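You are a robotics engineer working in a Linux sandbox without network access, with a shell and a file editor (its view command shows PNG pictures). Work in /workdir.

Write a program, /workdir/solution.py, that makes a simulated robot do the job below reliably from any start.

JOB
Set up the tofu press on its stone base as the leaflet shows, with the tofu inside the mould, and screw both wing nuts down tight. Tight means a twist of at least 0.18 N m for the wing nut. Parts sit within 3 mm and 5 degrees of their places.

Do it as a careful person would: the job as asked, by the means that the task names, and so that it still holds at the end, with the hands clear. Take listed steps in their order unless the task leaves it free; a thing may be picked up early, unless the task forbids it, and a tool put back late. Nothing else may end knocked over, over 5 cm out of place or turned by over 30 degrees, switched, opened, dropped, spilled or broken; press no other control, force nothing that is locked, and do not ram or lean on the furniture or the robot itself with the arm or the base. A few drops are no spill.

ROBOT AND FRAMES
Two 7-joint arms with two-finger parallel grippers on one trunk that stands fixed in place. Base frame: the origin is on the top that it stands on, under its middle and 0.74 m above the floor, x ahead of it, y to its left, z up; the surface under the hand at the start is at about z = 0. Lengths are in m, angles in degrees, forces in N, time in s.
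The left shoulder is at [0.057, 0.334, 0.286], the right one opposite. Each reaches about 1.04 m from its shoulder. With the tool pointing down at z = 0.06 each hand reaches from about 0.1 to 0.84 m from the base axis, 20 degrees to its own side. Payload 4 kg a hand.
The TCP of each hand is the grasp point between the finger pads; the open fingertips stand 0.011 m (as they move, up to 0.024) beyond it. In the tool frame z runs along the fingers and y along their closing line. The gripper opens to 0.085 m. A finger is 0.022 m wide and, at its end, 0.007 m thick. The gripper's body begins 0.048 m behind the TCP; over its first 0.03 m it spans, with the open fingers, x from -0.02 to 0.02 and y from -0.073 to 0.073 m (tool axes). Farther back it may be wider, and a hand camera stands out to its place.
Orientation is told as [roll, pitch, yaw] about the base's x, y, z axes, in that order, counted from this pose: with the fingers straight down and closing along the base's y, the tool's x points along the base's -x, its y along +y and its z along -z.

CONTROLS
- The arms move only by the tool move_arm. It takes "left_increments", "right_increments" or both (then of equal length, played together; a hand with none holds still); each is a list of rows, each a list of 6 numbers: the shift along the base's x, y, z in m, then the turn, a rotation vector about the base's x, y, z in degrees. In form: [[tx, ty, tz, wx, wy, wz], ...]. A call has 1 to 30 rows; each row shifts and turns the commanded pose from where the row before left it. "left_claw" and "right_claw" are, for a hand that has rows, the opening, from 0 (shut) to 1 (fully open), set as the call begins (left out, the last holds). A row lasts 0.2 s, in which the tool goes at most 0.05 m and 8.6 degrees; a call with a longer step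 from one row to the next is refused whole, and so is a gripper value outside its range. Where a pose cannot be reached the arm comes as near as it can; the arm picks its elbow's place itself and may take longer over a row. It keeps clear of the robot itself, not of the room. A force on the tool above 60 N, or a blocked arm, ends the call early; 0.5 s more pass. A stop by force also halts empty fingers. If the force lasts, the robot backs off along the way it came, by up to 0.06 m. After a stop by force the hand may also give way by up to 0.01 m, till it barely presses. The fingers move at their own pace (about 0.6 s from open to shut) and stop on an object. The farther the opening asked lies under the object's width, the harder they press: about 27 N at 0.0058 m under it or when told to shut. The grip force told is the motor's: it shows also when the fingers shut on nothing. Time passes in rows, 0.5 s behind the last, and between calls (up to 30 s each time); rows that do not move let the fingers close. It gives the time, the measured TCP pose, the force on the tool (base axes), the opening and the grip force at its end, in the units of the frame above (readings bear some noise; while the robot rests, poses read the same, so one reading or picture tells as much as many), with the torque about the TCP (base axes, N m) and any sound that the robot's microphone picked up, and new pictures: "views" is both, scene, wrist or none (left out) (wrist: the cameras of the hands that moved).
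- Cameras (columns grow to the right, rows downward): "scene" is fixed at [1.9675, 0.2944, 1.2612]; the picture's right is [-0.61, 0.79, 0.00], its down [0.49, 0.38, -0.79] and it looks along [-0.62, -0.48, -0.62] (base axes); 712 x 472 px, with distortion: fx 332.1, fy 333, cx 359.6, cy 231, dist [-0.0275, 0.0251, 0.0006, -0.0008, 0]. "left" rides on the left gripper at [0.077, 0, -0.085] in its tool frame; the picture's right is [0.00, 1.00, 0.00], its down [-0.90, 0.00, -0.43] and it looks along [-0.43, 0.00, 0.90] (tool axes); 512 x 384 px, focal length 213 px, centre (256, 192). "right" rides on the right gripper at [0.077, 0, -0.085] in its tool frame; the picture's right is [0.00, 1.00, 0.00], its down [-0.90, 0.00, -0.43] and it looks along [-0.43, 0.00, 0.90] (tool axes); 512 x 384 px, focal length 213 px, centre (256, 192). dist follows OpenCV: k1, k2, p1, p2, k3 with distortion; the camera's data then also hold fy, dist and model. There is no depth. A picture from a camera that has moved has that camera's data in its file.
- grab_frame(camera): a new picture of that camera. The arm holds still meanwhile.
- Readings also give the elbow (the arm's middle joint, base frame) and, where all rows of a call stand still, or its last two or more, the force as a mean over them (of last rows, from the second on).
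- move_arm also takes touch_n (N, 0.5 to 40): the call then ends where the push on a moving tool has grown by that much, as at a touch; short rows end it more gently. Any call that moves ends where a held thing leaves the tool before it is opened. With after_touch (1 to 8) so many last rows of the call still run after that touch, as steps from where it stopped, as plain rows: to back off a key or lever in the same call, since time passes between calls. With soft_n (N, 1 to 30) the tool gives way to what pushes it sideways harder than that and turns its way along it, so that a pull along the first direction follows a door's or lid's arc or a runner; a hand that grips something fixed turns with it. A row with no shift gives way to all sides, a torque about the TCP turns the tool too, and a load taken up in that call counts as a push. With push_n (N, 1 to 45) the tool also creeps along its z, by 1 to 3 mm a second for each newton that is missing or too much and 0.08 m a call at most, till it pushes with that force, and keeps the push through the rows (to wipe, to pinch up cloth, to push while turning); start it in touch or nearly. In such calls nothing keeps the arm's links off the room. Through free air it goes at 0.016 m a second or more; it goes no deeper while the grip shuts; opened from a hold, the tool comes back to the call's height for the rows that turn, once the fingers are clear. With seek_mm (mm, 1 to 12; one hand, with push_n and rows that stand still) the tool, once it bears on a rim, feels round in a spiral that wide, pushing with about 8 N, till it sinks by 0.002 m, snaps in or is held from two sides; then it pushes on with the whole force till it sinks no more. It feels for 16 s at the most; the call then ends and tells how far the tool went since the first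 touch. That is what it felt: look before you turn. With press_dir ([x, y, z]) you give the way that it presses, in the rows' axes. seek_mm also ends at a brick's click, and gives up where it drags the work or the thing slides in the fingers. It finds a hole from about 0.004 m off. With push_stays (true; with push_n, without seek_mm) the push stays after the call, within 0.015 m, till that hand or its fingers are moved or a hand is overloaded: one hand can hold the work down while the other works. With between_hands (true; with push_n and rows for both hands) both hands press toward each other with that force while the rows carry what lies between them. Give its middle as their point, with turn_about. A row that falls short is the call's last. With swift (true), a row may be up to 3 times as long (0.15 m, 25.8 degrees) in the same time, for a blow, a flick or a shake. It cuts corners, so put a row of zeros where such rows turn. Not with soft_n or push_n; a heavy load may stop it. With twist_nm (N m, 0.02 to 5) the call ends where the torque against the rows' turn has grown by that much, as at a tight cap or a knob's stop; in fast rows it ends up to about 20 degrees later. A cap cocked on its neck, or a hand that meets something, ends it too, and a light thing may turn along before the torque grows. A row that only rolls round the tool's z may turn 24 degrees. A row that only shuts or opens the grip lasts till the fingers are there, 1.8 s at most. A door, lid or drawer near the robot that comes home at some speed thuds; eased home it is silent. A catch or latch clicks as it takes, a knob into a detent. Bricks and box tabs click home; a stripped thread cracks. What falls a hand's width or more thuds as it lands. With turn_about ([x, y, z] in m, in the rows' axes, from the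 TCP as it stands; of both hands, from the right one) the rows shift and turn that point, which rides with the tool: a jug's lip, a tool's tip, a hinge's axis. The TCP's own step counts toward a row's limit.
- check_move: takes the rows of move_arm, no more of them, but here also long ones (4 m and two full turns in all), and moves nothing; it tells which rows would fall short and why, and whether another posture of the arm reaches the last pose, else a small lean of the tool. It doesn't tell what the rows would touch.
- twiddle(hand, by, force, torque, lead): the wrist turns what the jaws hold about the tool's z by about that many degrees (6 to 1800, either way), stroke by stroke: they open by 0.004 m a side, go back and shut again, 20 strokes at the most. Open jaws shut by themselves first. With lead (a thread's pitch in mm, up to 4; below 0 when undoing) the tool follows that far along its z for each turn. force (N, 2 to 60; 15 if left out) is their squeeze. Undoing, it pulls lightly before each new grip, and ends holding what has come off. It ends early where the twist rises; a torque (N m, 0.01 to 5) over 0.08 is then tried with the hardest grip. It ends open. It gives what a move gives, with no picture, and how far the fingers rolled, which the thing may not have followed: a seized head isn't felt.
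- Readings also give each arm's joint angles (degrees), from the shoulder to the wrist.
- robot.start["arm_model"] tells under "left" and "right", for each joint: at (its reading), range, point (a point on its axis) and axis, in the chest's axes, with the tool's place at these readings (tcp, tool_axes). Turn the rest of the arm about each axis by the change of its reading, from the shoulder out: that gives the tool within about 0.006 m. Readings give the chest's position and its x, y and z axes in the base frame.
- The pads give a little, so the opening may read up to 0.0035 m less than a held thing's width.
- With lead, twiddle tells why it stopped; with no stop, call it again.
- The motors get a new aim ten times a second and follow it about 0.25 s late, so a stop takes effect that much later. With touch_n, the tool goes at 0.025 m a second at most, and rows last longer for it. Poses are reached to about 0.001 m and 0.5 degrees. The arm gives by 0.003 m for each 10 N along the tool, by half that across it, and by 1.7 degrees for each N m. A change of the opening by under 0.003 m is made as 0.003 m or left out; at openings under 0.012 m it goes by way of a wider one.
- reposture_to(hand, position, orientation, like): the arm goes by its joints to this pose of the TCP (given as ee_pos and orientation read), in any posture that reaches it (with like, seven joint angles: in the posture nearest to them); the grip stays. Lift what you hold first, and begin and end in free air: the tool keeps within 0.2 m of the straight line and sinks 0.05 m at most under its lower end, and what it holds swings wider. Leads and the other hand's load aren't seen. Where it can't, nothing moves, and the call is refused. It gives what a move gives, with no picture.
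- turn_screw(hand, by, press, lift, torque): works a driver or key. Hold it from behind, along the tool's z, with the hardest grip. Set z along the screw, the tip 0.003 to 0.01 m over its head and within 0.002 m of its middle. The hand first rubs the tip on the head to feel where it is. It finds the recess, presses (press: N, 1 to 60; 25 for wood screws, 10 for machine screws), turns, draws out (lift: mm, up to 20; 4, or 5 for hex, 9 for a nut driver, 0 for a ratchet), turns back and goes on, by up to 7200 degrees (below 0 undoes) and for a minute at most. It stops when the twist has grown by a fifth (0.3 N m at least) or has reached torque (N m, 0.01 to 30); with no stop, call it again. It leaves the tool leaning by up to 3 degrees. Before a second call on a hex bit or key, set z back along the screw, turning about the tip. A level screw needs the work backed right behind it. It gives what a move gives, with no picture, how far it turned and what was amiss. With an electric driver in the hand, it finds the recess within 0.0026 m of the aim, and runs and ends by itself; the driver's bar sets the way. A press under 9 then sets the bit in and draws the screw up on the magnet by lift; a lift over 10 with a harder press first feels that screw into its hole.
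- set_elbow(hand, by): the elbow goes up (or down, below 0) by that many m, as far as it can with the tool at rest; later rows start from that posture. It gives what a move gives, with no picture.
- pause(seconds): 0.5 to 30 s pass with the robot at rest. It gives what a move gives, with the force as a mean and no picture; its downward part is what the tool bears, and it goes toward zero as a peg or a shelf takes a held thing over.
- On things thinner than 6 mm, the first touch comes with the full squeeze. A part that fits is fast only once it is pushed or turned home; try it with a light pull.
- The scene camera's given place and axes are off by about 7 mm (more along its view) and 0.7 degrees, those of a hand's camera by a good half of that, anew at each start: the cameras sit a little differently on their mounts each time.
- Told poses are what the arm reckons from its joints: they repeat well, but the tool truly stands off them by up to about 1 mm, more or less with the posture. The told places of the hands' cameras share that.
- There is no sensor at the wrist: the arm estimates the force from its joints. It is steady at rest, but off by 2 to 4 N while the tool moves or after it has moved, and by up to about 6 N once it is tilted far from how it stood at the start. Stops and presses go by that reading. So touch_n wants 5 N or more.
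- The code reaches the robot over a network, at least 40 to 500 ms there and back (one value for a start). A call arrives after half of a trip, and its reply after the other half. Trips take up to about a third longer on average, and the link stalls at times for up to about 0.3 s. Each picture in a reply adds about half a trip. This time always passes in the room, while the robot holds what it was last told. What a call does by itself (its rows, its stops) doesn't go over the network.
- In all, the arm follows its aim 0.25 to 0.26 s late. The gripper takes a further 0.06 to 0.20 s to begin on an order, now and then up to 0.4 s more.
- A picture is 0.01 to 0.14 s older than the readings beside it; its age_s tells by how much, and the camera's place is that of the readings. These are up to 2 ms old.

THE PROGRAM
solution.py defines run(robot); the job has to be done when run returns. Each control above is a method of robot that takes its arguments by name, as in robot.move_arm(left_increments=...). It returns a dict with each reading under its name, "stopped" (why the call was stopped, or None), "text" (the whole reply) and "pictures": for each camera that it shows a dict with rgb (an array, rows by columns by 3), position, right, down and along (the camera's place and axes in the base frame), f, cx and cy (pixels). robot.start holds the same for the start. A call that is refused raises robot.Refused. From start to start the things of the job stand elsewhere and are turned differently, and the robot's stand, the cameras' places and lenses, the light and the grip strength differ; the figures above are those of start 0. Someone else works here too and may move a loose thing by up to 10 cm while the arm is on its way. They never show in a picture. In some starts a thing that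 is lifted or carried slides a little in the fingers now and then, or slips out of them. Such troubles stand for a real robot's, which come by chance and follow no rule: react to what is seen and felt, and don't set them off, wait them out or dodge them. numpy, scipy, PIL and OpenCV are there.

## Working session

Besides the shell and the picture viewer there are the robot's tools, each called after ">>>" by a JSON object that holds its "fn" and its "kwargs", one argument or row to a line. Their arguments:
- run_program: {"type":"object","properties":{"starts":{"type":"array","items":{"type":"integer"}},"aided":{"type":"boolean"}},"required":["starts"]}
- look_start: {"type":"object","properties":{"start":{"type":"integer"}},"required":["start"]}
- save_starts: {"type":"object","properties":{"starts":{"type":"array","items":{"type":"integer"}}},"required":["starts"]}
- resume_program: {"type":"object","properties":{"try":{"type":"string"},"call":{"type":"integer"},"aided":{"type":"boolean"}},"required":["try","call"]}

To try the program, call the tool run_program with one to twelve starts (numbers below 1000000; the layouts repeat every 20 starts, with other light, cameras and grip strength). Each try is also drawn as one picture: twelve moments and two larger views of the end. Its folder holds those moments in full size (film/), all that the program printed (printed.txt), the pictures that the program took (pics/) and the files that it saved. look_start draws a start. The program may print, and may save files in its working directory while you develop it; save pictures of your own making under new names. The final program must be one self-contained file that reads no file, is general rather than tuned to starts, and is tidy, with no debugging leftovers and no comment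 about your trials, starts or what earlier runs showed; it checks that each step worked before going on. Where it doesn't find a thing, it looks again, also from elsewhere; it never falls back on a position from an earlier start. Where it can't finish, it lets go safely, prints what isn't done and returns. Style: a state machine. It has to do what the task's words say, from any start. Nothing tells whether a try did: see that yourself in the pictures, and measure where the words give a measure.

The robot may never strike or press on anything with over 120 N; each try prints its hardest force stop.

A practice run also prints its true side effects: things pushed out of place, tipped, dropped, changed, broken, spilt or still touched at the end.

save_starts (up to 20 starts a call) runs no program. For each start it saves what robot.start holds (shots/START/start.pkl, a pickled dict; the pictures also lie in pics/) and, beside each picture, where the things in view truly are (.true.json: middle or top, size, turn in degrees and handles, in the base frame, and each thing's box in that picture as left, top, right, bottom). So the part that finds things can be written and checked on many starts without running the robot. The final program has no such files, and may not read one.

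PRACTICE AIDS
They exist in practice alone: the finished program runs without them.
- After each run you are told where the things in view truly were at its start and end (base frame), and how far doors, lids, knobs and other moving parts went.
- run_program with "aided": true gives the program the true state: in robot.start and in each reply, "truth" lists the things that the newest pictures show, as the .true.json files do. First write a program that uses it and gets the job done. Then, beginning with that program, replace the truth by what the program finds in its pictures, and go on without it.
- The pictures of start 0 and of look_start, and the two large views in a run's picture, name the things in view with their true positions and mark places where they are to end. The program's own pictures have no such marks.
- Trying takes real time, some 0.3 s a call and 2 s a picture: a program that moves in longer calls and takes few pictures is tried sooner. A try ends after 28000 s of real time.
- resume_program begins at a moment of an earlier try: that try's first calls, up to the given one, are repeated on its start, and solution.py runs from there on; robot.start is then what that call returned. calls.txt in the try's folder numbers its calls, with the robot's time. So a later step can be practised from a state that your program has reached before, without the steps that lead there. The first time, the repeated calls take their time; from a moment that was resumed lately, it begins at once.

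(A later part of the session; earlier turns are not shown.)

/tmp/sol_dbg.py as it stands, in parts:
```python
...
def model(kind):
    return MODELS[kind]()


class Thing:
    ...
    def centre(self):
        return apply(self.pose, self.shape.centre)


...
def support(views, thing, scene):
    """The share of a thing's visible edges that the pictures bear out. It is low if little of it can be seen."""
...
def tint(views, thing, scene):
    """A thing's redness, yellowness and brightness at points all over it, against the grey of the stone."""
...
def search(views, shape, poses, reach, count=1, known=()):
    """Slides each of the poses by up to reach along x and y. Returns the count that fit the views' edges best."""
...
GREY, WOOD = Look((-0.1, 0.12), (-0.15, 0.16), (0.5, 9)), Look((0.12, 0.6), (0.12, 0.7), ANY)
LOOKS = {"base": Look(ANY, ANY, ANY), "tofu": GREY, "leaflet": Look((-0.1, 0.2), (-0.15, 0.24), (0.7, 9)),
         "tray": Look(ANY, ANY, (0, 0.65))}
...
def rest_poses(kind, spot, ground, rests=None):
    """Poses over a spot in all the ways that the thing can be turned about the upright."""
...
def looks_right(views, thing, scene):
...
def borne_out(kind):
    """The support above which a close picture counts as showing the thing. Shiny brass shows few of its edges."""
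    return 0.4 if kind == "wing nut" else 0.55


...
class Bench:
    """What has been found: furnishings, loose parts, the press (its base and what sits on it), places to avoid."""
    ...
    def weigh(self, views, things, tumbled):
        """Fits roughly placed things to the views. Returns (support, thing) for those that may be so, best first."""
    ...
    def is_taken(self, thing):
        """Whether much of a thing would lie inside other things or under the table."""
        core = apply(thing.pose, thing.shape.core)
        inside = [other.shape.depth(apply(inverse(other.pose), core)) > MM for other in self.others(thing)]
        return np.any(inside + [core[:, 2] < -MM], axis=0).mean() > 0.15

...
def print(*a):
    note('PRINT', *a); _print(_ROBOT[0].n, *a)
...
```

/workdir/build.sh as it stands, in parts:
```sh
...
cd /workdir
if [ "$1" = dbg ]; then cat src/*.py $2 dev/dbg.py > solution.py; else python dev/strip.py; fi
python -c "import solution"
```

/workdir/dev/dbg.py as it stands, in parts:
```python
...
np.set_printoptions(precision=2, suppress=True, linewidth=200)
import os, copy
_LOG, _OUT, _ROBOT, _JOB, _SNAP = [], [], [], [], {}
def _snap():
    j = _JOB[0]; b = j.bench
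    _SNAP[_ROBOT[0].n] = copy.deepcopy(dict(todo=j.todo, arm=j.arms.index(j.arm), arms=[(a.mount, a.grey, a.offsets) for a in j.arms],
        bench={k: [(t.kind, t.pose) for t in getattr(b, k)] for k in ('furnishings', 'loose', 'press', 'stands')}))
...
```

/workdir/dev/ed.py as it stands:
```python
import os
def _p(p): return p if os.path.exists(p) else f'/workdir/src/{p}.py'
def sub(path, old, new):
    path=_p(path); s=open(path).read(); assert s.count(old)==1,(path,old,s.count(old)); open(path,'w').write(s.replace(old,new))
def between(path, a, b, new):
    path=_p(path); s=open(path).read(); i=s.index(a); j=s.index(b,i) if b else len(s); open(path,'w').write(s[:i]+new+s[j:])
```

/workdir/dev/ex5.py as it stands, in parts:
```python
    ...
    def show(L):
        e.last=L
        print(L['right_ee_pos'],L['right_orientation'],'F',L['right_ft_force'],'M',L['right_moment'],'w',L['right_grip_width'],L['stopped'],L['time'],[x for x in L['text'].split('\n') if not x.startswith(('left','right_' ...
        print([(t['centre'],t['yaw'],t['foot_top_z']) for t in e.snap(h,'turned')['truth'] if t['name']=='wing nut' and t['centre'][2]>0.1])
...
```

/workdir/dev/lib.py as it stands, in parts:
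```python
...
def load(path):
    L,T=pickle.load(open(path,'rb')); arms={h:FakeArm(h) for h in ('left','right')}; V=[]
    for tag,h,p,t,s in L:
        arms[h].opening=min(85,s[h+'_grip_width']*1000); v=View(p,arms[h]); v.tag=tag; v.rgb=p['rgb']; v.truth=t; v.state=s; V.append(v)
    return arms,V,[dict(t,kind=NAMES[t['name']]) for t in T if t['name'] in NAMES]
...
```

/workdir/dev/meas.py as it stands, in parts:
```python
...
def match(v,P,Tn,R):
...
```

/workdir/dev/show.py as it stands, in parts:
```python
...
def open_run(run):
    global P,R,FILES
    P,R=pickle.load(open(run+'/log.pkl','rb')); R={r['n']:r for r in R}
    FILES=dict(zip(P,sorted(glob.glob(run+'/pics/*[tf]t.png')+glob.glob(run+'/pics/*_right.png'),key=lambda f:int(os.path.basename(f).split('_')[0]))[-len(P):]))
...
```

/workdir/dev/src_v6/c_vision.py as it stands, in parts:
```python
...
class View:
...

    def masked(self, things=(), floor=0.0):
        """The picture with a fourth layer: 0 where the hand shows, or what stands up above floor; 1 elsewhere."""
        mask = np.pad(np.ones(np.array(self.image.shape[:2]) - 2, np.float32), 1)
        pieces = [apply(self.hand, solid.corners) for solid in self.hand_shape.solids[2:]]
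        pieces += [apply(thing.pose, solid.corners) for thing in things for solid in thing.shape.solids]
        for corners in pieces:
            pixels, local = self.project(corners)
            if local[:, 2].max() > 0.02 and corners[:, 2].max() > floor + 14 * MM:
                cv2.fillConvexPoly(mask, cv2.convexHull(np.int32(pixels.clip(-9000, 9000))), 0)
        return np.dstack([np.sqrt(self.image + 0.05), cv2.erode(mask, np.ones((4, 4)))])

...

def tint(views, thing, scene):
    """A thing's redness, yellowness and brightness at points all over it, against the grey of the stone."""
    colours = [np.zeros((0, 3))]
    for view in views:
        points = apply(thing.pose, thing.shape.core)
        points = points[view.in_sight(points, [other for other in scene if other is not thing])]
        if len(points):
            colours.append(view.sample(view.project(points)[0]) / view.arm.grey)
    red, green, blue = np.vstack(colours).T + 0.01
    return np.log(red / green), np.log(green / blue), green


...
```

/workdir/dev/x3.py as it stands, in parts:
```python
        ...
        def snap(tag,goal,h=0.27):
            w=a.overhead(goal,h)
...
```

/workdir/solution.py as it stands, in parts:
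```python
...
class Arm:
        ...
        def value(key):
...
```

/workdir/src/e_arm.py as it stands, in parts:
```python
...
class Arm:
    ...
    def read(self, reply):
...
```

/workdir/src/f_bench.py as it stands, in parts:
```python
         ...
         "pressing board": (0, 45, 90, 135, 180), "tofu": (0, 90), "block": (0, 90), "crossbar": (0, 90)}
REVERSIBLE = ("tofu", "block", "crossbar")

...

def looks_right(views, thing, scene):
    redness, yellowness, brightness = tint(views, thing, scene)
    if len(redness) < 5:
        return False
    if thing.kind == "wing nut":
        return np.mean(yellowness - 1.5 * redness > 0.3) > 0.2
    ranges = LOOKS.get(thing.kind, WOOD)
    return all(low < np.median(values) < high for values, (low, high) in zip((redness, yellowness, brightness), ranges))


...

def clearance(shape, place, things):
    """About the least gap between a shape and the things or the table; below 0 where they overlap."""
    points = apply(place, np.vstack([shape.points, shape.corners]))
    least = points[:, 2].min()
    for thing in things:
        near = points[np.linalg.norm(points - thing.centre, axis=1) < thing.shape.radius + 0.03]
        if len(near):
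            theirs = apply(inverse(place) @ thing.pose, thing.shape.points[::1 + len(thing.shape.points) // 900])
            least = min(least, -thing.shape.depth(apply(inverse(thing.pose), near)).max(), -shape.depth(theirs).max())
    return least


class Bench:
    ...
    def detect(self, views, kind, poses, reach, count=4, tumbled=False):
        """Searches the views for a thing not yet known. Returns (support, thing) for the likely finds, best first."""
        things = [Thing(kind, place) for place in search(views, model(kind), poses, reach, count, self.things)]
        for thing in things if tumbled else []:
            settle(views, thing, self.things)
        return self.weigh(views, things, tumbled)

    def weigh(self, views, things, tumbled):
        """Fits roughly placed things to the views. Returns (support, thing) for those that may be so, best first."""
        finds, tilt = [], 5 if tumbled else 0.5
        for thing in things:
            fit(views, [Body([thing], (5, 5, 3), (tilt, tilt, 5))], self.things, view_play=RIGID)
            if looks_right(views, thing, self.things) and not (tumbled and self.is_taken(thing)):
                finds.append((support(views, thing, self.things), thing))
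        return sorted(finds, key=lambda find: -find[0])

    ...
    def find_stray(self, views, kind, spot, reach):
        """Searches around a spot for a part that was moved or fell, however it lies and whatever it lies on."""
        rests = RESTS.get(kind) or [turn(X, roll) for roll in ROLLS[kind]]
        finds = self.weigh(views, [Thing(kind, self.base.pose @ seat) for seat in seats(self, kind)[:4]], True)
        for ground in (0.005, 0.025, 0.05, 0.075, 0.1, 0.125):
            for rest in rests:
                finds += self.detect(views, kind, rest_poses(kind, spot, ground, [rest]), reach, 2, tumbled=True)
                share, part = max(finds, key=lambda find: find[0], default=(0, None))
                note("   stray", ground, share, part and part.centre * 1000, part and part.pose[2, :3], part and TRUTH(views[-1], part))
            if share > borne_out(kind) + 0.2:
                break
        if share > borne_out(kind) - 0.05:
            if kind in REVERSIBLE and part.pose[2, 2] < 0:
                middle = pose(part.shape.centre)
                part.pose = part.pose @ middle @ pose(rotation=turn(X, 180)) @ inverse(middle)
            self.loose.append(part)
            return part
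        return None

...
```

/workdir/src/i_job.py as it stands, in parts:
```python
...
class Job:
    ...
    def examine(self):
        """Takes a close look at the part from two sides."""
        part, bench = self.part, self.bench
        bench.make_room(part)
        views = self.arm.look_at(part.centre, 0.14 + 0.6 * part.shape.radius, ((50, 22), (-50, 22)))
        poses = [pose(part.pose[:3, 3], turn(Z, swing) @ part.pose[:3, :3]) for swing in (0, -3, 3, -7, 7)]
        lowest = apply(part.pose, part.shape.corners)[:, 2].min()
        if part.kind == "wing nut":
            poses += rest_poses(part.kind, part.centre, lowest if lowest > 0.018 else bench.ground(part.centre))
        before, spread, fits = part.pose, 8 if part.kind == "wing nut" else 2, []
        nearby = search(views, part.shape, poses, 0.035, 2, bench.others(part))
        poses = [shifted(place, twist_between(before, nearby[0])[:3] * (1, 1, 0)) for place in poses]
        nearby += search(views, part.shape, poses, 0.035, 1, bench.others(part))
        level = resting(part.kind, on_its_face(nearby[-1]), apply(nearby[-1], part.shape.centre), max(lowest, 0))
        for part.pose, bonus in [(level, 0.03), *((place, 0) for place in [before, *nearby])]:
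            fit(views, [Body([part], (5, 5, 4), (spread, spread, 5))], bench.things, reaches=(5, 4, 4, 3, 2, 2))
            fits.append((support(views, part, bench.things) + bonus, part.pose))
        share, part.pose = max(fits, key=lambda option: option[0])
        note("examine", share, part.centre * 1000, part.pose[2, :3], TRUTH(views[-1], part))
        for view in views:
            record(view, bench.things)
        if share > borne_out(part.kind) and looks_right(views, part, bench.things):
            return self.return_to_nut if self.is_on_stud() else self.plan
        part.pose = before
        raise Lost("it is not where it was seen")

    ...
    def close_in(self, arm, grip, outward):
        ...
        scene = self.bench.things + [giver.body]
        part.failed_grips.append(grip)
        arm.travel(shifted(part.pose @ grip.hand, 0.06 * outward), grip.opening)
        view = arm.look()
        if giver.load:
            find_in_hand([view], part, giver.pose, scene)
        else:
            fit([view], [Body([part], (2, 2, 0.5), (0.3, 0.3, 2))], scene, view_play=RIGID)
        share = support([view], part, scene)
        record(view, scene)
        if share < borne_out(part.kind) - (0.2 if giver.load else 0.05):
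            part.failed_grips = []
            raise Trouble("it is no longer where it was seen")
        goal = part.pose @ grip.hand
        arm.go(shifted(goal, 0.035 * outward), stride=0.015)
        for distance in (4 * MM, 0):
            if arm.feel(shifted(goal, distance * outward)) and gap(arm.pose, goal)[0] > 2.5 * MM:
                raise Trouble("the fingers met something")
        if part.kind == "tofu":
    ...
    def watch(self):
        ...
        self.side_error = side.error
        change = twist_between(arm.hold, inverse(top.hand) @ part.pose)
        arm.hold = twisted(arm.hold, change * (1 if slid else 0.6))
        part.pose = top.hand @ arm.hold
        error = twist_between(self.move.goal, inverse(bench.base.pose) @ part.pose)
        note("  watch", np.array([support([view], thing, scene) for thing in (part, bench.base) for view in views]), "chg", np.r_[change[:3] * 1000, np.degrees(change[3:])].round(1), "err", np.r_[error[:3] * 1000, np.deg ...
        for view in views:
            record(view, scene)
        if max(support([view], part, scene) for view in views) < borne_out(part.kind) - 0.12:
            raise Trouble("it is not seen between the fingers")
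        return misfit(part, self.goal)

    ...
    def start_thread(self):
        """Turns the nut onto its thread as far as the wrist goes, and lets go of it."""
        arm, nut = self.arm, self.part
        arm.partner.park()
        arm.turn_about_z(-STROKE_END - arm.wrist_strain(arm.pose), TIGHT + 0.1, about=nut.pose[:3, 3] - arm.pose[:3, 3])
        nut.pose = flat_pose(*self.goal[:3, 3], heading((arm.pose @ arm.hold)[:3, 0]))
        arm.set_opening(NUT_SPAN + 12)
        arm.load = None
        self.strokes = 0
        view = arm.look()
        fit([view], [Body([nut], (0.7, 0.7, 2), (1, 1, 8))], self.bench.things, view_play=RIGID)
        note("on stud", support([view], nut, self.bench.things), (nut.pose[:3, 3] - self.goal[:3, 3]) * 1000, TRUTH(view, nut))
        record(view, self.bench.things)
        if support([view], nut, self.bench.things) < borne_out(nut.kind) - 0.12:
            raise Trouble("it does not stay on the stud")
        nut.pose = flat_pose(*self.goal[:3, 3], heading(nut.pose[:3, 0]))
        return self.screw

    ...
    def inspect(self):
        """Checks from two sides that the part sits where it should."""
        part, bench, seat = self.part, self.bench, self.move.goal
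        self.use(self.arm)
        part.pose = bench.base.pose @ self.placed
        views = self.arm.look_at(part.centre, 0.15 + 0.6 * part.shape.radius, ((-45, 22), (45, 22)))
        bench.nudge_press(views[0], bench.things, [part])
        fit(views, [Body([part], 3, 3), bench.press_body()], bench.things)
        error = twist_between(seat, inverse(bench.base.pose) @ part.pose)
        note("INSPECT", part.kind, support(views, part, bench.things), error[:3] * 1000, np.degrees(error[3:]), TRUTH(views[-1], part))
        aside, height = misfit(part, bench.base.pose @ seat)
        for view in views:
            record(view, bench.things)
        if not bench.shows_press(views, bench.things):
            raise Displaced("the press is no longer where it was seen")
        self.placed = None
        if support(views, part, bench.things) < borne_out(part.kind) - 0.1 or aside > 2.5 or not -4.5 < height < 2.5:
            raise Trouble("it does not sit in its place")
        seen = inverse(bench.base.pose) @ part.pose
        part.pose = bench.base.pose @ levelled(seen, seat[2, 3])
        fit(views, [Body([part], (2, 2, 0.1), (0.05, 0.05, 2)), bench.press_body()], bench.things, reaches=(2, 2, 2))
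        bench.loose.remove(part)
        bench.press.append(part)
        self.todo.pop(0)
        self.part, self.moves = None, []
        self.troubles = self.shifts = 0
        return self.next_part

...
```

```bash
cd /workdir; cat > dev/t7.py <<'EOF'
import sys,re,copy; runs=sys.argv[1:]; sys.argv=['x',runs[0]]; __name__='x'
exec(open('/workdir/dev/show.py').read())
def brass(self):
    view = copy.copy(self)
    red, green, blue = cv2.split(np.log(np.float32(self.image / self.arm.grey) + 0.05))
    view.image = cv2.merge([np.clip(2.5 * green - 1.5 * red - blue, 0.1, 0.4)] * 3)
    return view
for run in runs:
    d=sorted(glob.glob(f'/workdir/runs/{run}'))[-1]; open_run(d); S=pickle.load(open(d+'/snap.pkl','rb')); out=[]
    for l in open(d+'/notes.txt',errors='ignore'):
        m=re.match(r" *(\d+) (get_bearings|look_around) ",l)
        if not m: continue
        ks=[k for k in sorted(P) if k>int(m[1])][:3]; V=[view(k)[0] for k in ks]; h=V[0].arm.name; side=1 if h=='left' else -1
        s=S[min(k for k in S if k>=max(ks[-1],50))]
        for v in V: v.arm.grey=s['arms'][int(h=='left')][1]
        b=Bench()
        for k,L in s['bench'].items(): setattr(b,k,[Thing(*t) for t in L if t[0]!='wing nut' or k=='press'])
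        T=[np.array(t['centre']) for v in V for t in v.truth or [] if t['name']=='wing nut' and t['centre'][1]*side>0 and t['centre'][2]<.05]
        if not T: continue
        o=[]
        for W in (V,[brass(v) for v in V]):
            C=[Thing('wing nut',p) for p in search(W,model('wing nut'),rest_poses('wing nut',(.46,.27*side),.003),.27,4,b.things)]
            rank=[i for i,c in enumerate(C) if np.linalg.norm(c.centre-T[0])<.012]
            F=b.weigh(V,C,False)
            o.append('r%s '%(rank[:1] or ['-'])[0]+','.join('%.2f%s'%(f[0],'' if np.linalg.norm(f[1].centre-T[0])<.012 else 'X') for f in F))
        out.append(' / '.join(o))
    print(run,' | '.join(out),flush=True)
EOF
time python dev/t7.py 045_start{16,29,70,31,52,53,34,38} 037_start{40,67,26,41,62,64,65} 035_start{3,8,15,17,44,45}
```

```text
045_start16 r0 0.69,0.22X / r0 0.66,0.26X,0.22X,0.21X | r0 0.52 / r0 0.51,0.19X
045_start29 r2 0.62 / r0 0.63,0.27X,0.25X | r0 0.68 / r0 0.68,0.16X
045_start70 r0 0.60 / r0 0.59,0.26 | r0 0.64 / r0 0.65,0.23X,0.16X
045_start31 r0 0.65 / r0 0.41 | r0 0.48 / r0 0.60,0.30X,0.16X
045_start52 r0 0.69 / r0 0.69,0.32X,0.31X | r0 0.42 / r0 0.31,0.23X,0.17X,0.16X | r-  / r0 0.42,0.19X,0.19X,0.16X
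045_start53 r0 0.72 / r0 0.72,0.26X,0.26X | r0 0.70 / r0 0.70,0.24X
045_start34 r0 0.70 / r0 0.70,0.30X,0.27X,0.27X | r0 0.74,0.29X / r0 0.75,0.32X,0.22X
045_start38 r0 0.73,0.32X / r0 0.73,0.27X | r0 0.79 / r0 0.79,0.27X,0.17X
037_start40 r0 0.74 / r0 0.73,0.29X,0.27X,0.25X | r0 0.59,0.34X / r0 0.42,0.20X
037_start67 r0 0.67,0.28X / r0 0.61,0.34X,0.26X | r0 0.72 / r0 0.72,0.19X,0.11X
037_start26 r0 0.71 / r0 0.65,0.30X,0.25X | r0 0.64 / r0 0.64,0.26X,0.22X
037_start41 r0 0.59,0.28X,0.27X / r0 0.57,0.27X | r0 0.61 / r0 0.59,0.31X,0.23X,0.19X
037_start62 r0 0.66,0.26X / r0 0.66 | r0 0.51 / r0 0.56,0.31X,0.22X
037_start64 r2 0.55 / r0 0.54,0.13X | r0 0.71,0.16X / r0 0.63,0.28X,0.20X,0.19X
037_start65 r0 0.67,0.29X / r0 0.55,0.27X | r0 0.64 / r0 0.65,0.33X,0.16XTraceback (most recent call last):
  File "/workdir/dev/t7.py", line 17, in <module>
    for k,L in s['bench'].items(): setattr(b,k,[Thing(*t) for t in L if t[0]!='wing nut' or k=='press'])
                                   ~~~~~~~^^^^^^^^^^^^^^^^^^^^^^^^^^^^^^^^^^^^^^^^^^^^^^^^^^^^^^^^^^^^^^
AttributeError: property 'keep_out' of 'Bench' object has no setter

real	4m5.391s
user	4m5.422s
sys	0m1.407s
```

```bash
cd /workdir; python - <<'EOF'
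s=open('dev/t7.py').read()
s=s.replace("setattr(b,k,","setattr(b,k.replace('keep_out','stands'),").replace("for W in (V,[brass(v) for v in V]):","for W in ([brass(v) for v in V],):")
s=s.replace("F=b.weigh(V,C,False)","F=b.weigh(V,C,False); sh=lambda t:(lambda r,y,_:'(%d %d)'%(100*np.mean(y-1.5*r>.15),100*np.mean(y-1.5*r>.3)))(*tint(V,t,b.things))")
s=s.replace("'%.2f%s'%(f[0],","'%.2f%s%s'%(f[0],sh(f[1]),").replace("<.012 else 'X')","<.012 else 'X%d,%d'%tuple(f[1].centre[:2]*100))")
open('dev/t7.py','w').write(s)
EOF
nproc; (python dev/t7.py 045_start{16,29,31,52} 037_start{40,67} > /tmp/a.txt &  python dev/t7.py 045_start{34,38} 037_start{41,65} 035_start{3,8} > /tmp/b.txt; wait); cat /tmp/a.txt /tmp/b.txt
```

```text
2
045_start16 r0 0.66(100 93),0.26(47 30)X35,-22,0.23(63 45)X35,-21,0.21(41 27)X33,-23 | r0 0.51(94 68),0.20(58 46)X35,28
045_start29 r0 0.63(98 81),0.26(39 27)X26,-26,0.25(30 24)X28,-26 | r0 0.67(98 83),0.17(48 41)X26,53
045_start31 r0 0.41(52 34) | r0 0.60(98 82),0.30(61 48)X32,30,0.16(48 41)X35,31
045_start52 r0 0.69(97 78),0.32(53 37)X33,-32,0.31(32 26)X32,-30 | r0 0.31(75 44),0.23(38 22)X30,47,0.17(32 23)X29,46,0.15(33 22)X32,48 | r0 0.42(89 57),0.20(36 23)X32,24,0.19(37 30)X30,48,0.16(33 27)X29,46
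037_start40 r0 0.73(87 66),0.29(44 26)X39,-11,0.27(50 40)X36,-11,0.25(56 32)X37,-12 | r0 0.42(92 64),0.20(53 41)X35,36
037_start67 r0 0.61(99 75),0.34(30 24)X40,-18,0.26(59 37)X39,-17 | r0 0.73(77 57),0.20(32 24)X29,51,0.11(34 23)X30,53
045_start34 r0 0.70(96 71),0.30(35 26)X44,-34,0.28(53 35)X43,-32,0.26(56 41)X45,-31 | r0 0.74(93 71),0.32(34 21)X43,24,0.22(37 21)X30,42
045_start38 r0 0.73(76 53),0.27(36 20)X46,-20 | r0 0.79(99 72),0.27(40 27)X40,26,0.17(41 22)X30,53
037_start41 r0 0.57(98 77),0.27(54 34)X41,-15 | r0 0.59(99 87),0.31(42 25)X42,32,0.23(42 26)X30,53,0.19(57 43)X45,31
037_start65 r0 0.55(98 73),0.27(58 41)X40,-18 | r0 0.64(100 89),0.33(32 29)X29,30,0.17(36 25)X30,53
035_start3 r0 0.74(91 69),0.26(48 30)X42,-20,0.26(44 27)X42,-24,0.26(35 26)X41,-22 | r0 0.76(98 76),0.29(34 23)X42,25
035_start8 r0 0.70(98 77),0.19(56 47)X32,-32 | r0 0.73(85 57),0.28(47 32)X37,14,0.23(38 28)X29,42
```

```bash
cd /workdir; python - <<'EOF'
import pickle,numpy as np
np.set_printoptions(precision=2,suppress=True,linewidth=150)
rows=pickle.load(open('/tmp/rows.pkl','rb'))
for tag in sorted({r[0] for r in rows}):
    R=[r for r in rows if r[0]==tag]; A=np.array([r[3] for r in R]); e=A[:,0]+.25*A[:,1]; f=A[:,3]+.25*A[:,4]; i=np.argsort(e)[:4]
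    print(tag, e[i], 'shifted max',f.max().round(2), [(R[k][1][4:],R[k][2]) for k in i[:2]])
EOF
grep -a -B3 -A6 "on stud 0.[12]" runs/0{30,32,35,37,45}_start*/notes.txt | grep -aE "on stud|PRINT" | cut -c1-160; python dev/show.py 045_start31 $(python - <<'EOF'
import pickle
rows=pickle.load(open('/tmp/rows.pkl','rb'))
print(' '.join(str(r[2]-4) for r in rows if r[0]=='pick' and r[1]=='045_start31'))
EOF
) >/dev/null
```

```text
INSPECT [0.55 0.58 0.6  0.64] shifted max 0.33 [('start64', 802), ('start31', 864)]
examine [0.65 0.66 0.69 0.69] shifted max 0.32 [('start52', 862), ('start62', 664)]
on stud [0.66 0.71 0.75 0.76] shifted max 0.34 [('start41', 907), ('start3', 750)]
pick [0.64 0.7  0.71 0.72] shifted max 0.44 [('start31', 711), ('start52', 869)]
pick2 [0.31 0.37 0.39 0.39] shifted max 0.37 [('start16', 695), ('start31', 725)]
watch_side [0.51 0.52 0.53 0.54] shifted max 0.52 [('start41', 723), ('start41', 720)]
watch_top [0.62 0.63 0.65 0.65] shifted max 0.37 [('start31', 739), ('start31', 742)]
runs/030_start3/notes.txt:1071 on stud 0.12 [-0.15 -0.13 -0.87] T[   7   88 -138]/90
runs/030_start3/notes.txt-1071 PRINT wing nut: it does not stay on the stud
runs/030_start3/notes.txt-1079 PRINT wing nut: it is not where it was seen
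runs/032_start14/notes.txt:1050 on stud 0.21 [ 0.63 -0.08 -0.31] T[ 2 -1  0]/0
runs/032_start14/notes.txt-1050 PRINT wing nut: it does not stay on the stud
```

```bash
cd /workdir; head -30 src/a_geom.py; cat > /tmp/e.py <<'EOF'
exec(open('/workdir/dev/ed.py').read())
sub('c_vision','''    def masked(self''','''    def brass(self):
        """A copy of the view that shows nothing but how much each pixel looks like brass."""
        view = copy(self)
        red, green, blue = cv2.split(np.log(np.float32(self.image / self.arm.grey) + 0.05))
        view.image = cv2.merge([np.clip(brassiness(red - green, green - blue), 0.1, 0.4)] * 3)
        return view

    def masked(self''')
sub('c_vision','''def tint(''','''def brassiness(redness, yellowness):
    return yellowness - 1.5 * redness


def tint(''')
between('f_bench','def looks_right(','def clearance','''def colour_match(views, thing, scene):
    """The share of a thing's spots that have its colour; for all but nuts, 1 or 0 by its median colour."""
    colours = tint(views, thing, scene)
    if len(colours[0]) < 5:
        return 0.0
    if thing.kind == "wing nut":
        return np.mean(brassiness(*colours[:2]) > 0.15)
    ranges = LOOKS.get(thing.kind, WOOD)
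    return float(all(low < np.median(values) < high for values, (low, high) in zip(colours, ranges)))


def evidence(views, thing, scene):
    """How well pictures bear a thing out. Shiny brass shows few of its edges, so its colour counts too."""
    return support(views, thing, scene) + (0.2 * colour_match(views, thing, scene) if thing.kind == "wing nut" else 0)


''')
sub('f_bench','''REVERSIBLE = (''','''# The evidence above which a close picture counts as showing a thing.
SEEN = 0.55
REVERSIBLE = (''')
sub('f_bench','''        things = [Thing(kind, place) for place in search(views, model(kind), poses, reach, count, self.things)]
''','''        searched = [view.brass() for view in views] if kind == "wing nut" else views
        things = [Thing(kind, place) for place in search(searched, model(kind), poses, reach, count, self.things)]
''')
sub('f_bench','''if looks_right(views, thing, self.things) and not (tumbled and self.is_taken(thing)):
                finds.append((support(views, thing, self.things), thing))''','''if colour_match(views, thing, self.things) > 0.45 and not (tumbled and self.is_taken(thing)):
                finds.append((evidence(views, thing, self.things), thing))''')
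sub('f_bench','share > borne_out(kind) + 0.2','share > SEEN + 0.2')
sub('f_bench','share > borne_out(kind) - 0.05','share > SEEN - 0.05')
sub('i_job','fits.append((support(views, part, bench.things) + bonus, part.pose))','fits.append((evidence(views, part, bench.things) + bonus, part.pose))')
sub('i_job','share > borne_out(part.kind) and looks_right(views, part, bench.things)','share > SEEN and colour_match(views, part, bench.things) > 0.45')
sub('i_job','share = support([view], part, scene)','share = evidence([view], part, scene)')
sub('i_job','share < borne_out(part.kind) - (0.2 if giver.load else 0.05)','share < SEEN - (0.22 if giver.load else 0.05)')
sub('i_job','max(support([view], part, scene) for view in views) < borne_out(part.kind) - 0.12','max(evidence([view], part, scene) for view in views) < SEEN - 0.12')
sub('i_job','if support([view], nut, self.bench.things) < borne_out(nut.kind) - 0.12','if evidence([view], nut, self.bench.things) < SEEN - 0.12')
sub('i_job','if support(views, part, bench.things) < borne_out(part.kind) - 0.1 or','if evidence(views, part, bench.things) < SEEN - 0.1 or')
sub('dev/dbg.py','import os, copy','import os, copy as _copy')
sub('dev/dbg.py','copy.deepcopy','_copy.deepcopy')
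EOF
python /tmp/e.py; grep -n "borne_out\|looks_right" src/*.py
```

```text
from collections import namedtuple
from contextlib import suppress
from functools import cache
from itertools import chain, islice, permutations, product

import cv2
import numpy as np
from scipy.ndimage import maximum_filter
from scipy.spatial import ConvexHull, cKDTree
from scipy.spatial.transform import Rotation

MM = 0.001
X, Y, Z = np.eye(3)


# ---------------------------------------------------------------- rigid poses

def pose(position=(0, 0, 0), rotation=None):
    T = np.eye(4)
    T[:3, 3] = position
    if rotation is not None:
        T[:3, :3] = rotation
    return T


def turn(axis, degrees):
    return Rotation.from_rotvec(np.asarray(axis, float) * degrees, degrees=True).as_matrix()


def flat_pose(x, y, z, yaw=0.0):
```

```bash
cd /workdir; sed -i 's/^from functools import cache/from copy import copy\nfrom functools import cache/' src/a_geom.py; cat > dev/strip.py <<'EOF'
import ast, glob
text = ''.join(open(f).read() for f in sorted(glob.glob('/workdir/src/*.py')))
def debug(node):
    if isinstance(node, ast.Expr):
        call = node.value.body if isinstance(node.value, ast.IfExp) else node.value
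        return isinstance(call, ast.Call) and getattr(call.func, 'id', '') in ('note', 'record')
    return isinstance(node, ast.For) and all(debug(child) for child in node.body)
drop = {n for node in ast.walk(ast.parse(text)) if debug(node) for n in range(node.lineno, node.end_lineno + 1)}
lines = [l for n, l in enumerate(text.split('\n'), 1) if n not in drop and '#DBG' not in l]
open('/workdir/solution.py', 'w').write('\n'.join(lines))
for n, l in enumerate(lines, 1):
    if len(l) > 120: print('long', n, len(l), l.strip()[:70])
tree = ast.parse('\n'.join(lines))
loads = {n.id for n in ast.walk(tree) if isinstance(n, ast.Name) and isinstance(n.ctx, ast.Load)} | {n.attr for n in ast.walk(tree) if isinstance(n, ast.Attribute) and isinstance(n.ctx, ast.Load)}
for n in ast.walk(tree):
    if isinstance(n, (ast.FunctionDef, ast.ClassDef)) and n.name not in loads and n.name not in ('run', '__init__'): print('unused def', n.name)
    if isinstance(n, ast.Attribute) and isinstance(n.ctx, ast.Store) and n.attr not in loads: print('unused attr', n.attr)
    if isinstance(n, ast.alias) and (n.asname or n.name) not in loads: print('unused import', n.name)
    if isinstance(n, ast.FunctionDef):
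        used = {m.id for m in ast.walk(n) if isinstance(m, ast.Name) and isinstance(m.ctx, ast.Load)}
        for m in ast.walk(n):
            name = m.id if isinstance(m, ast.Name) and isinstance(m.ctx, ast.Store) else m.arg if isinstance(m, ast.arg) else None
            if name and name not in used and name not in ('_', 'self'): print('unused local', n.name, name)
for n in tree.body:
    if isinstance(n, ast.Assign):
        for m in ast.walk(n.targets[0]):
            if isinstance(m, ast.Name) and m.id not in loads: print('unused const', m.id)
EOF
./build.sh; wc -l solution.py; ./build.sh dbg
```

```text
long 1100 124 found += top_grips(16.5 * Z + frame[:, 2] * (floor + 1.6 - 16.5 * fram
long 1213 121 return all(clearance(taker, high @ take.hand @ pose(-a * Z), [Thing("h
long 1305 127 if (wrists[0] - wrists[1]) * self.side > 0.17 and min(self.slack(place
long 1326 126 if self.slack(place) > 10 and self.is_clear(place, FULL_OPENING, 17) a
long 1356 121 costs = [(self.strain(hand, lift) + gap(part.pose, goal)[1] / 90 + 20 
unused local likely_slides score
unused local likely_slides score
unused local watch error
unused local inspect error
1972 solution.py
```

>>> {"fn": "run_program", "kwargs": {
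  "starts": [64,59,23,48,55,57,60,61],
  "aided": true
}}

```text
start 64: the program ran to its end; ended at 1902 s after 1008 calls; force stops 0; side effects: none; picture: runs/048_start64/film.png
truly, at the start (base frame, m): stone press base middle [0.513, -0.023, 0.076], turned 168.0 degrees; drain board middle [0.57, -0.319, 0.019], turned 92.0 degrees; block of tofu middle [0.459, -0.372, 0.023], turned 92.0 degrees; pressing board middle [0.378, -0.374, 0.024], turned 92.0 degrees; round pressure block middle [0.453, -0.252, 0.023], turned 92.0 degrees; press crossbar middle [0.475, 0.35, 0.02], turned -180.0 degrees; long mould board middle [0.49, 0.23, 0.035], turned 90.0 degrees; short mould board middle [0.59, 0.23, 0.035], turned 90.0 degrees; long mould board middle [0.44, 0.23, 0.035], turned 90.0 degrees; short mould board middle [0.54, 0.23, 0.035], turned 90.0 degrees; wing nut middle [0.258, -0.3, 0.009], turned -87.0 degrees; wing nut middle [0.34, 0.159, 0.014], turned 29.0 degrees; mould board tray middle [0.475, 0.265, 0.009], turned 90.0 degrees; tofu press leaflet middle [0.184, 0.001, 0.133], turned 93.0 degrees; tofu tray middle [0.49, -0.321, 0.007], turned 92.0 degrees
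truly, at the end (base frame, m): stone press base middle [0.513, -0.023, 0.076], turned 168.0 degrees; drain board middle [0.513, -0.023, 0.036], turned 168.0 degrees; pressing board middle [0.513, -0.023, 0.092], turned 169.0 degrees; round pressure block middle [0.512, -0.023, 0.102], turned 76.0 degrees; press crossbar middle [0.513, -0.023, 0.127], turned 168.0 degrees; long mould board middle [0.506, -0.057, 0.06], turned 168.0 degrees; short mould board middle [0.459, -0.012, 0.06], turned 78.0 degrees; long mould board middle [0.52, 0.01, 0.06], turned 168.0 degrees; short mould board middle [0.566, -0.035, 0.06], turned 78.0 degrees; wing nut middle [0.411, -0.001, 0.146], turned -131.0 degrees; wing nut middle [0.615, -0.045, 0.146], turned -30.0 degrees; patchwork cloth middle [0.271, 0.533, 0.024], its own corners [[0.268, 0.545, 0.006], [0.3, 0.649, 0.006], [0.241, 0.496, 0.031], [0.302, 0.48, 0.014]], 15% lying open; flat bamboo basket middle [0.295, 0.545, 0.018], turned 90.0 degrees; tofu tray middle [0.49, -0.321, 0.007], turned 92.0 degrees; mould board tray middle [0.475, 0.265, 0.009], turned 90.0 degrees
443 pressing board: it is not where it was seen
1008 The press is set up and both nuts are tight.

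start 59: the program ran to its end; ended at 2086 s after 973 calls; force stops 0; side effects: none; picture: runs/048_start59/film.png
truly, at the start (base frame, m): stone press base middle [0.512, 0.018, 0.076], turned -61.0 degrees; drain board middle [0.624, -0.29, 0.019], turned 88.0 degrees; block of tofu middle [0.51, -0.335, 0.023], turned 88.0 degrees; pressing board middle [0.303, -0.262, 0.019], turned 60.0 degrees; round pressure block middle [0.433, -0.353, 0.023], turned -3.0 degrees; press crossbar middle [0.525, 0.4, 0.02], turned -180.0 degrees; long mould board middle [0.54, 0.28, 0.035], turned 90.0 degrees; short mould board middle [0.64, 0.28, 0.035], turned 90.0 degrees; long mould board middle [0.49, 0.28, 0.035], turned 90.0 degrees; short mould board middle [0.59, 0.28, 0.035], turned 90.0 degrees; wing nut middle [0.463, -0.211, 0.014], turned 70.0 degrees; wing nut middle [0.414, 0.34, 0.014], turned 90.0 degrees; tofu press leaflet middle [0.248, 0.022, 0.133], turned 92.0 degrees; mould board tray middle [0.525, 0.315, 0.009], turned 90.0 degrees; tofu tray middle [0.544, -0.286, 0.007], turned 88.0 degrees
truly, at the end (base frame, m): stone press base middle [0.512, 0.018, 0.076], turned -61.0 degrees; drain board middle [0.512, 0.018, 0.036], turned 119.0 degrees; pressing board middle [0.513, 0.018, 0.093], turned -61.0 degrees; round pressure block middle [0.513, 0.018, 0.102], turned -5.0 degrees; press crossbar middle [0.512, 0.018, 0.127], turned 119.0 degrees; long mould board middle [0.482, 0.001, 0.06], turned 119.0 degrees; short mould board middle [0.486, 0.065, 0.06], turned 29.0 degrees; long mould board middle [0.542, 0.034, 0.06], turned 119.0 degrees; short mould board middle [0.539, -0.03, 0.06], turned 29.0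 degrees; wing nut middle [0.462, 0.109, 0.146], turned 39.0 degrees; patchwork cloth middle [0.321, 0.583, 0.024], its own corners [[0.318, 0.595, 0.006], [0.35, 0.699, 0.006], [0.291, 0.546, 0.031], [0.352, 0.53, 0.014]], 15% lying open; flat bamboo basket middle [0.345, 0.595, 0.018], turned 90.0 degrees; mould board tray middle [0.525, 0.315, 0.009], turned 90.0 degrees; tofu tray middle [0.544, -0.286, 0.007], turned 88.0 degrees
369 short board: the left hand did not reach its goal (stopped in row 9 (left hand): the held thing left the tool; the commanded pose is now the measured one)
973 The press is set up and both nuts are tight.

start 23: the program ran to its end; ended at 1707 s after 956 calls; force stops 0; side effects: none; picture: runs/048_start23/film.png
truly, at the start (base frame, m): stone press base middle [0.524, 0.03, 0.076], turned 96.0 degrees; drain board middle [0.606, -0.285, 0.019], turned 87.0 degrees; block of tofu middle [0.491, -0.329, 0.023], turned 87.0 degrees; pressing board middle [0.411, -0.325, 0.024], turned 87.0 degrees; round pressure block middle [0.502, -0.188, 0.023], turned -48.0 degrees; press crossbar middle [0.525, 0.4, 0.02], turned -180.0 degrees; long mould board middle [0.54, 0.28, 0.035], turned 90.0 degrees; short mould board middle [0.64, 0.28, 0.035], turned 90.0 degrees; long mould board middle [0.49, 0.28, 0.035], turned 90.0 degrees; short mould board middle [0.59, 0.28, 0.035], turned 90.0 degrees; wing nut middle [0.427, -0.223, 0.014], turned -101.0 degrees; wing nut middle [0.416, 0.238, 0.014], turned 10.0 degrees; tofu press leaflet middle [0.24, 0.02, 0.133], turned 90.0 degrees; tofu tray middle [0.526, -0.281, 0.007], turned 87.0 degrees; mould board tray middle [0.525, 0.315, 0.009], turned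 90.0 degrees
truly, at the end (base frame, m): stone press base middle [0.524, 0.03, 0.076], turned 96.0 degrees; drain board middle [0.524, 0.03, 0.036], turned 96.0 degrees; pressing board middle [0.524, 0.03, 0.093], turned 96.0 degrees; round pressure block middle [0.524, 0.03, 0.102], turned -62.0 degrees; press crossbar middle [0.524, 0.031, 0.127], turned 96.0 degrees; long mould board middle [0.49, 0.026, 0.06], turned 96.0 degrees; short mould board middle [0.518, 0.084, 0.06], turned -174.0 degrees; long mould board middle [0.557, 0.033, 0.06], turned 96.0 degrees; short mould board middle [0.529, -0.026, 0.06], turned -174.0 degrees; wing nut middle [0.513, 0.133, 0.146], turned 124.0 degrees; wing nut middle [0.535, -0.073, 0.146], turned -48.0 degrees; patchwork cloth middle [0.321, 0.583, 0.024], its own corners [[0.318, 0.595, 0.006], [0.35, 0.699, 0.006], [0.291, 0.546, 0.031], [0.352, 0.53, 0.014]], 15% lying open; flat bamboo basket middle [0.345, 0.595, 0.018], turned 90.0 degrees; mould board tray middle [0.525, 0.315, 0.009], turned 90.0 degrees; tofu tray middle [0.526, -0.281, 0.007], turned 87.0 degrees
956 The press is set up and both nuts are tight.

start 48: the program ran to its end; ended at 1961 s after 955 calls; force stops 0; side effects: none; picture: runs/048_start48/film.png
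truly, at the start (base frame, m): stone press base middle [0.523, -0.082, 0.076], turned -176.0 degrees; drain board middle [0.617, -0.351, 0.019], turned 88.0 degrees; block of tofu middle [0.503, -0.397, 0.023], turned 88.0 degrees; pressing board middle [0.422, -0.393, 0.024], turned 88.0 degrees; round pressure block middle [0.513, -0.252, 0.023], turned -131.0 degrees; press crossbar middle [0.525, 0.3, 0.02], turned -180.0 degrees; long mould board middle [0.54, 0.18, 0.035], turned 90.0 degrees; short mould board middle [0.64, 0.18, 0.035], turned 90.0 degrees; long mould board middle [0.49, 0.18, 0.035], turned 90.0 degrees; short mould board middle [0.59, 0.18, 0.035], turned 90.0 degrees; wing nut middle [0.335, -0.337, 0.009], turned -59.0 degrees; wing nut middle [0.396, 0.146, 0.014], turned 176.0 degrees; tofu press leaflet middle [0.241, -0.072, 0.133], turned 89.0 degrees; mould board tray middle [0.525, 0.215, 0.009], turned 90.0 degrees; tofu tray middle [0.537, -0.348, 0.007], turned 88.0 degrees
truly, at the end (base frame, m): stone press base middle [0.523, -0.082, 0.076], turned -176.0 degrees; drain board middle [0.523, -0.082, 0.036], turned 4.0 degrees; pressing board middle [0.522, -0.082, 0.093], turned 4.0 degrees; round pressure block middle [0.522, -0.082, 0.102], turned -122.0 degrees; press crossbar middle [0.523, -0.082, 0.127], turned -176.0 degrees; long mould board middle [0.52, -0.049, 0.06], turned -176.0 degrees; short mould board middle [0.577, -0.079, 0.06], turned 94.0 degrees; long mould board middle [0.524, -0.116, 0.06], turned -176.0 degrees; short mould board middle [0.468, -0.086, 0.06], turned 94.0 degrees; wing nut middle [0.419, -0.089, 0.146], turned -115.0 degrees; wing nut middle [0.627, -0.076, 0.146], turned 147.0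 degrees; patchwork cloth middle [0.32, 0.483, 0.024], its own corners [[0.317, 0.495, 0.006], [0.35, 0.599, 0.006], [0.291, 0.447, 0.031], [0.352, 0.43, 0.014]], 15% lying open; flat bamboo basket middle [0.345, 0.495, 0.018], turned 90.0 degrees; tofu tray middle [0.537, -0.348, 0.007], turned 88.0 degrees; mould board tray middle [0.525, 0.215, 0.009], turned 90.0 degrees
955 The press is set up and both nuts are tight.

start 55: the program ran to its end; ended at 1701 s after 1036 calls; force stops 0; side effects: tofu left tipped; tofu left on the floor; picture: runs/048_start55/film.png
truly, at the start (base frame, m): stone press base middle [0.496, -0.025, 0.076], turned -150.0 degrees; drain board middle [0.563, -0.315, 0.019], turned 95.0 degrees; block of tofu middle [0.456, -0.376, 0.023], turned 95.0 degrees; pressing board middle [0.376, -0.383, 0.024], turned 95.0 degrees; round pressure block middle [0.442, -0.256, 0.023], turned 95.0 degrees; press crossbar middle [0.477, 0.356, 0.02], turned 179.0 degrees; long mould board middle [0.49, 0.236, 0.035], turned 89.0 degrees; short mould board middle [0.59, 0.234, 0.035], turned 89.0 degrees; long mould board middle [0.44, 0.236, 0.035], turned 89.0 degrees; short mould board middle [0.54, 0.235, 0.035], turned 89.0 degrees; wing nut middle [0.269, -0.324, 0.009], turned 148.0 degrees; wing nut middle [0.346, 0.17, 0.014], turned 37.0 degrees; tofu tray middle [0.483, -0.323, 0.007], turned 95.0 degrees; mould board tray middle [0.475, 0.271, 0.009], turned 89.0 degrees; tofu press leaflet middle [0.192, -0.03, 0.133], turned 92.0 degrees
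truly, at the end (base frame, m): stone press base middle [0.496, -0.025, 0.076], turned -150.0 degrees; drain board middle [0.497, -0.025, 0.036], turned 30.0 degrees; pressing board middle [0.497, -0.025, 0.093], turned 31.0 degrees; round pressure block middle [0.497, -0.025, 0.102], turned 118.0 degrees; press crossbar middle [0.496, -0.025, 0.128], turned -149.0 degrees; long mould board middle [0.514, -0.055, 0.06], turned -150.0 degrees; short mould board middle [0.544, 0.002, 0.06], turned 121.0 degrees; long mould board middle [0.479, 0.003, 0.06], turned -150.0 degrees; short mould board middle [0.45, -0.054, 0.06], turned 121.0 degrees; wing nut middle [0.58, -0.31, 0.008], turned 105.0 degrees; wing nut middle [0.406, -0.078, 0.146], turned 35.0 degrees; patchwork cloth middle [0.271, 0.533, 0.024], its own corners [[0.268, 0.545, 0.006], [0.3, 0.649, 0.006], [0.241, 0.496, 0.031], [0.302, 0.48, 0.014]], 15% lying open; flat bamboo basket middle [0.295, 0.545, 0.018], turned 90.0 degrees; mould board tray middle [0.475, 0.271, 0.009], turned 89.0 degrees
71 drain board: it is no longer where it was seen
826 wing nut: the left arm finds no way to its goal
885 wing nut: the fingers met something
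898 wing nut: the fingers met something
923 wing nut: the fingers met something
936 wing nut: the fingers met something
961 wing nut: the fingers met something
974 wing nut: the fingers met something
1005 wing nut: the right hand did not reach its goal (stopped in row 6 (right hand): the held thing left the tool; the commanded pose is now the measured one)
1034 wing nut: no grip is free
1036 Not done: wing nut.

start 57: the program ran to its end; ended at 2125 s after 1137 calls; force stops 0; side effects: none; picture: runs/048_start57/film.png
truly, at the start (base frame, m): stone press base middle [0.566, 0.017, 0.076], turned 56.0 degrees; drain board middle [0.611, -0.284, 0.019], turned 91.0 degrees; block of tofu middle [0.499, -0.336, 0.023], turned 91.0 degrees; pressing board middle [0.418, -0.337, 0.024], turned 91.0 degrees; round pressure block middle [0.495, -0.216, 0.023], turned 91.0 degrees; press crossbar middle [0.525, 0.4, 0.02], turned -180.0 degrees; long mould board middle [0.54, 0.28, 0.035], turned 90.0 degrees; short mould board middle [0.64, 0.28, 0.035], turned 90.0 degrees; long mould board middle [0.49, 0.28, 0.035], turned 90.0 degrees; short mould board middle [0.59, 0.28, 0.035], turned 90.0 degrees; wing nut middle [0.417, -0.217, 0.017], turned 91.0 degrees; wing nut middle [0.398, 0.205, 0.014], turned 132.0 degrees; mould board tray middle [0.525, 0.315, 0.009], turned 90.0 degrees; tofu press leaflet middle [0.242, 0.03, 0.133], turned 88.0 degrees; tofu tray middle [0.531, -0.286, 0.007], turned 91.0 degrees
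truly, at the end (base frame, m): stone press base middle [0.566, 0.017, 0.076], turned 56.0 degrees; drain board middle [0.567, 0.016, 0.036], turned 55.0 degrees; block of tofu middle [0.566, 0.016, 0.056], turned 55.0 degrees; pressing board middle [0.566, 0.017, 0.093], turned 56.0 degrees; round pressure block middle [0.566, 0.017, 0.102], turned 57.0 degrees; press crossbar middle [0.566, 0.017, 0.127], turned -125.0 degrees; long mould board middle [0.595, -0.004, 0.06], turned 56.0 degrees; short mould board middle [0.535, -0.03, 0.06], turned 146.0 degrees; long mould board middle [0.539, 0.035, 0.06], turned 56.0 degrees; short mould board middle [0.598, 0.061, 0.06], turned 146.0 degrees; wing nut middle [0.625, 0.103, 0.146], turned 121.0 degrees; wing nut middle [0.507, -0.069, 0.146], turned 101.0 degrees; patchwork cloth middle [0.321, 0.583, 0.024], its own corners [[0.318, 0.595, 0.006], [0.35, 0.699, 0.006], [0.291, 0.546, 0.031], [0.352, 0.53, 0.014]], 15% lying open; flat bamboo basket middle [0.345, 0.595, 0.018], turned 90.0 degrees; mould board tray middle [0.525, 0.315, 0.009], turned 90.0 degrees; tofu tray middle [0.531, -0.286, 0.007], turned 91.0 degrees
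522 block: the right hand did not reach its goal (stopped in row 12 (right hand): the held thing left the tool; the commanded pose is now the measured one)
598 crossbar: the left hand did not reach its goal (stopped in row 7 (left hand): the held thing left the tool; the commanded pose is now the measured one)
921 wing nut: the left arm finds no way to its goal
941 wing nut: the left arm finds no way to its goal
1137 The press is set up and both nuts are tight.

start 60: the program ran to its end; ended at 644 s after 375 calls; force stops 0; side effects: none; picture: runs/048_start60/film.png
truly, at the start (base frame, m): stone press base middle [0.471, 0.059, 0.076], turned -20.0 degrees; drain board middle [0.558, -0.219, 0.019], turned 88.0 degrees; block of tofu middle [0.444, -0.264, 0.023], turned 88.0 degrees; pressing board middle [0.363, -0.261, 0.024], turned 88.0 degrees; round pressure block middle [0.446, -0.144, 0.023], turned 88.0 degrees; press crossbar middle [0.474, 0.45, 0.02], turned -180.0 degrees; long mould board middle [0.489, 0.33, 0.035], turned 90.0 degrees; short mould board middle [0.589, 0.33, 0.035], turned 90.0 degrees; long mould board middle [0.439, 0.33, 0.035], turned 90.0 degrees; short mould board middle [0.539, 0.33, 0.035], turned 90.0 degrees; wing nut middle [0.378, -0.115, 0.014], turned 25.0 degrees; wing nut middle [0.342, 0.364, 0.014], turned -170.0 degrees; mould board tray middle [0.474, 0.365, 0.009], turned 90.0 degrees; tofu press leaflet middle [0.184, -0.015, 0.133], turned 93.0 degrees; tofu tray middle [0.478, -0.216, 0.007], turned 88.0 degrees; patchwork cloth middle [0.27, 0.633, 0.024], its own corners [[0.267, 0.645, 0.006], [0.3, 0.749, 0.006], [0.241, 0.596, 0.031], [0.301, 0.58, 0.014]], 15% lying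 open
truly, at the end (base frame, m): stone press base middle [0.471, 0.059, 0.076], turned -20.0 degrees; drain board middle [0.472, 0.059, 0.036], turned -20.0 degrees; pressing board middle [0.363, -0.261, 0.024], turned 88.0 degrees; press crossbar middle [0.474, 0.45, 0.02], turned -180.0 degrees; long mould board middle [0.489, 0.331, 0.035], turned 90.0 degrees; short mould board middle [0.589, 0.33, 0.035], turned 90.0 degrees; long mould board middle [0.484, 0.09, 0.06], turned 160.0 degrees; short mould board middle [0.539, 0.33, 0.035], turned 90.0 degrees; wing nut middle [0.342, 0.364, 0.014], turned -170.0 degrees; mould board tray middle [0.474, 0.365, 0.009], turned 90.0 degrees; tofu tray middle [0.478, -0.216, 0.007], turned 88.0 degrees
238 long board: it slipped out of the fingers
255 long board: it is not where it was seen
270 long board: it is not where it was seen
292 long board: the fingers did not close on it
307 long board: the fingers did not close on it
323 long board: the fingers did not close on it
338 long board: the fingers did not close on it
349 long board: it is no longer where it was seen
361 long board: it is no longer where it was seen
375 Not done: long board, short board, short board, pressing board, block, crossbar, wing nut, wing nut.

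start 61: the program ran to its end; ended at 1684 s after 995 calls; force stops 0; side effects: none; picture: runs/048_start61/film.png
truly, at the start (base frame, m): stone press base middle [0.501, 0.011, 0.076], turned 166.0 degrees; drain board middle [0.622, -0.267, 0.019], turned 93.0 degrees; block of tofu middle [0.513, -0.323, 0.023], turned 93.0 degrees; pressing board middle [0.432, -0.327, 0.024], turned 93.0 degrees; round pressure block middle [0.317, -0.356, 0.018], turned 30.0 degrees; press crossbar middle [0.525, 0.4, 0.02], turned -180.0 degrees; long mould board middle [0.54, 0.28, 0.035], turned 90.0 degrees; short mould board middle [0.64, 0.28, 0.035], turned 90.0 degrees; long mould board middle [0.49, 0.28, 0.035], turned 90.0 degrees; short mould board middle [0.59, 0.28, 0.035], turned 90.0 degrees; wing nut middle [0.413, -0.171, 0.014], turned 108.0 degrees; wing nut middle [0.442, 0.32, 0.014], turned 24.0 degrees; tofu press leaflet middle [0.233, 0.017, 0.133], turned 91.0 degrees; mould board tray middle [0.525, 0.315, 0.009], turned 90.0 degrees; tofu tray middle [0.542, -0.271, 0.007], turned 93.0 degrees
truly, at the end (base frame, m): stone press base middle [0.502, 0.011, 0.076], turned 166.0 degrees; drain board middle [0.502, 0.011, 0.036], turned 166.0 degrees; pressing board middle [0.502, 0.01, 0.093], turned 166.0 degrees; round pressure block middle [0.502, 0.011, 0.102], turned 23.0 degrees; press crossbar middle [0.502, 0.011, 0.127], turned 166.0 degrees; long mould board middle [0.51, 0.044, 0.06], turned 166.0 degrees; short mould board middle [0.448, 0.024, 0.06], turned 77.0 degrees; long mould board middle [0.494, -0.022, 0.06], turned 166.0 degrees; short mould board middle [0.555, -0.002, 0.06], turned 77.0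 degrees; wing nut middle [0.401, 0.035, 0.146], turned -93.0 degrees; wing nut middle [0.603, -0.014, 0.146], turned -37.0 degrees; patchwork cloth middle [0.32, 0.583, 0.024], its own corners [[0.317, 0.595, 0.006], [0.35, 0.699, 0.006], [0.291, 0.547, 0.031], [0.352, 0.53, 0.014]], 15% lying open; flat bamboo basket middle [0.345, 0.595, 0.018], turned 90.0 degrees; mould board tray middle [0.525, 0.315, 0.009], turned 90.0 degrees; tofu tray middle [0.542, -0.271, 0.007], turned 93.0 degrees
479 block: it is not where it was seen
995 The press is set up and both nuts are tight.
```

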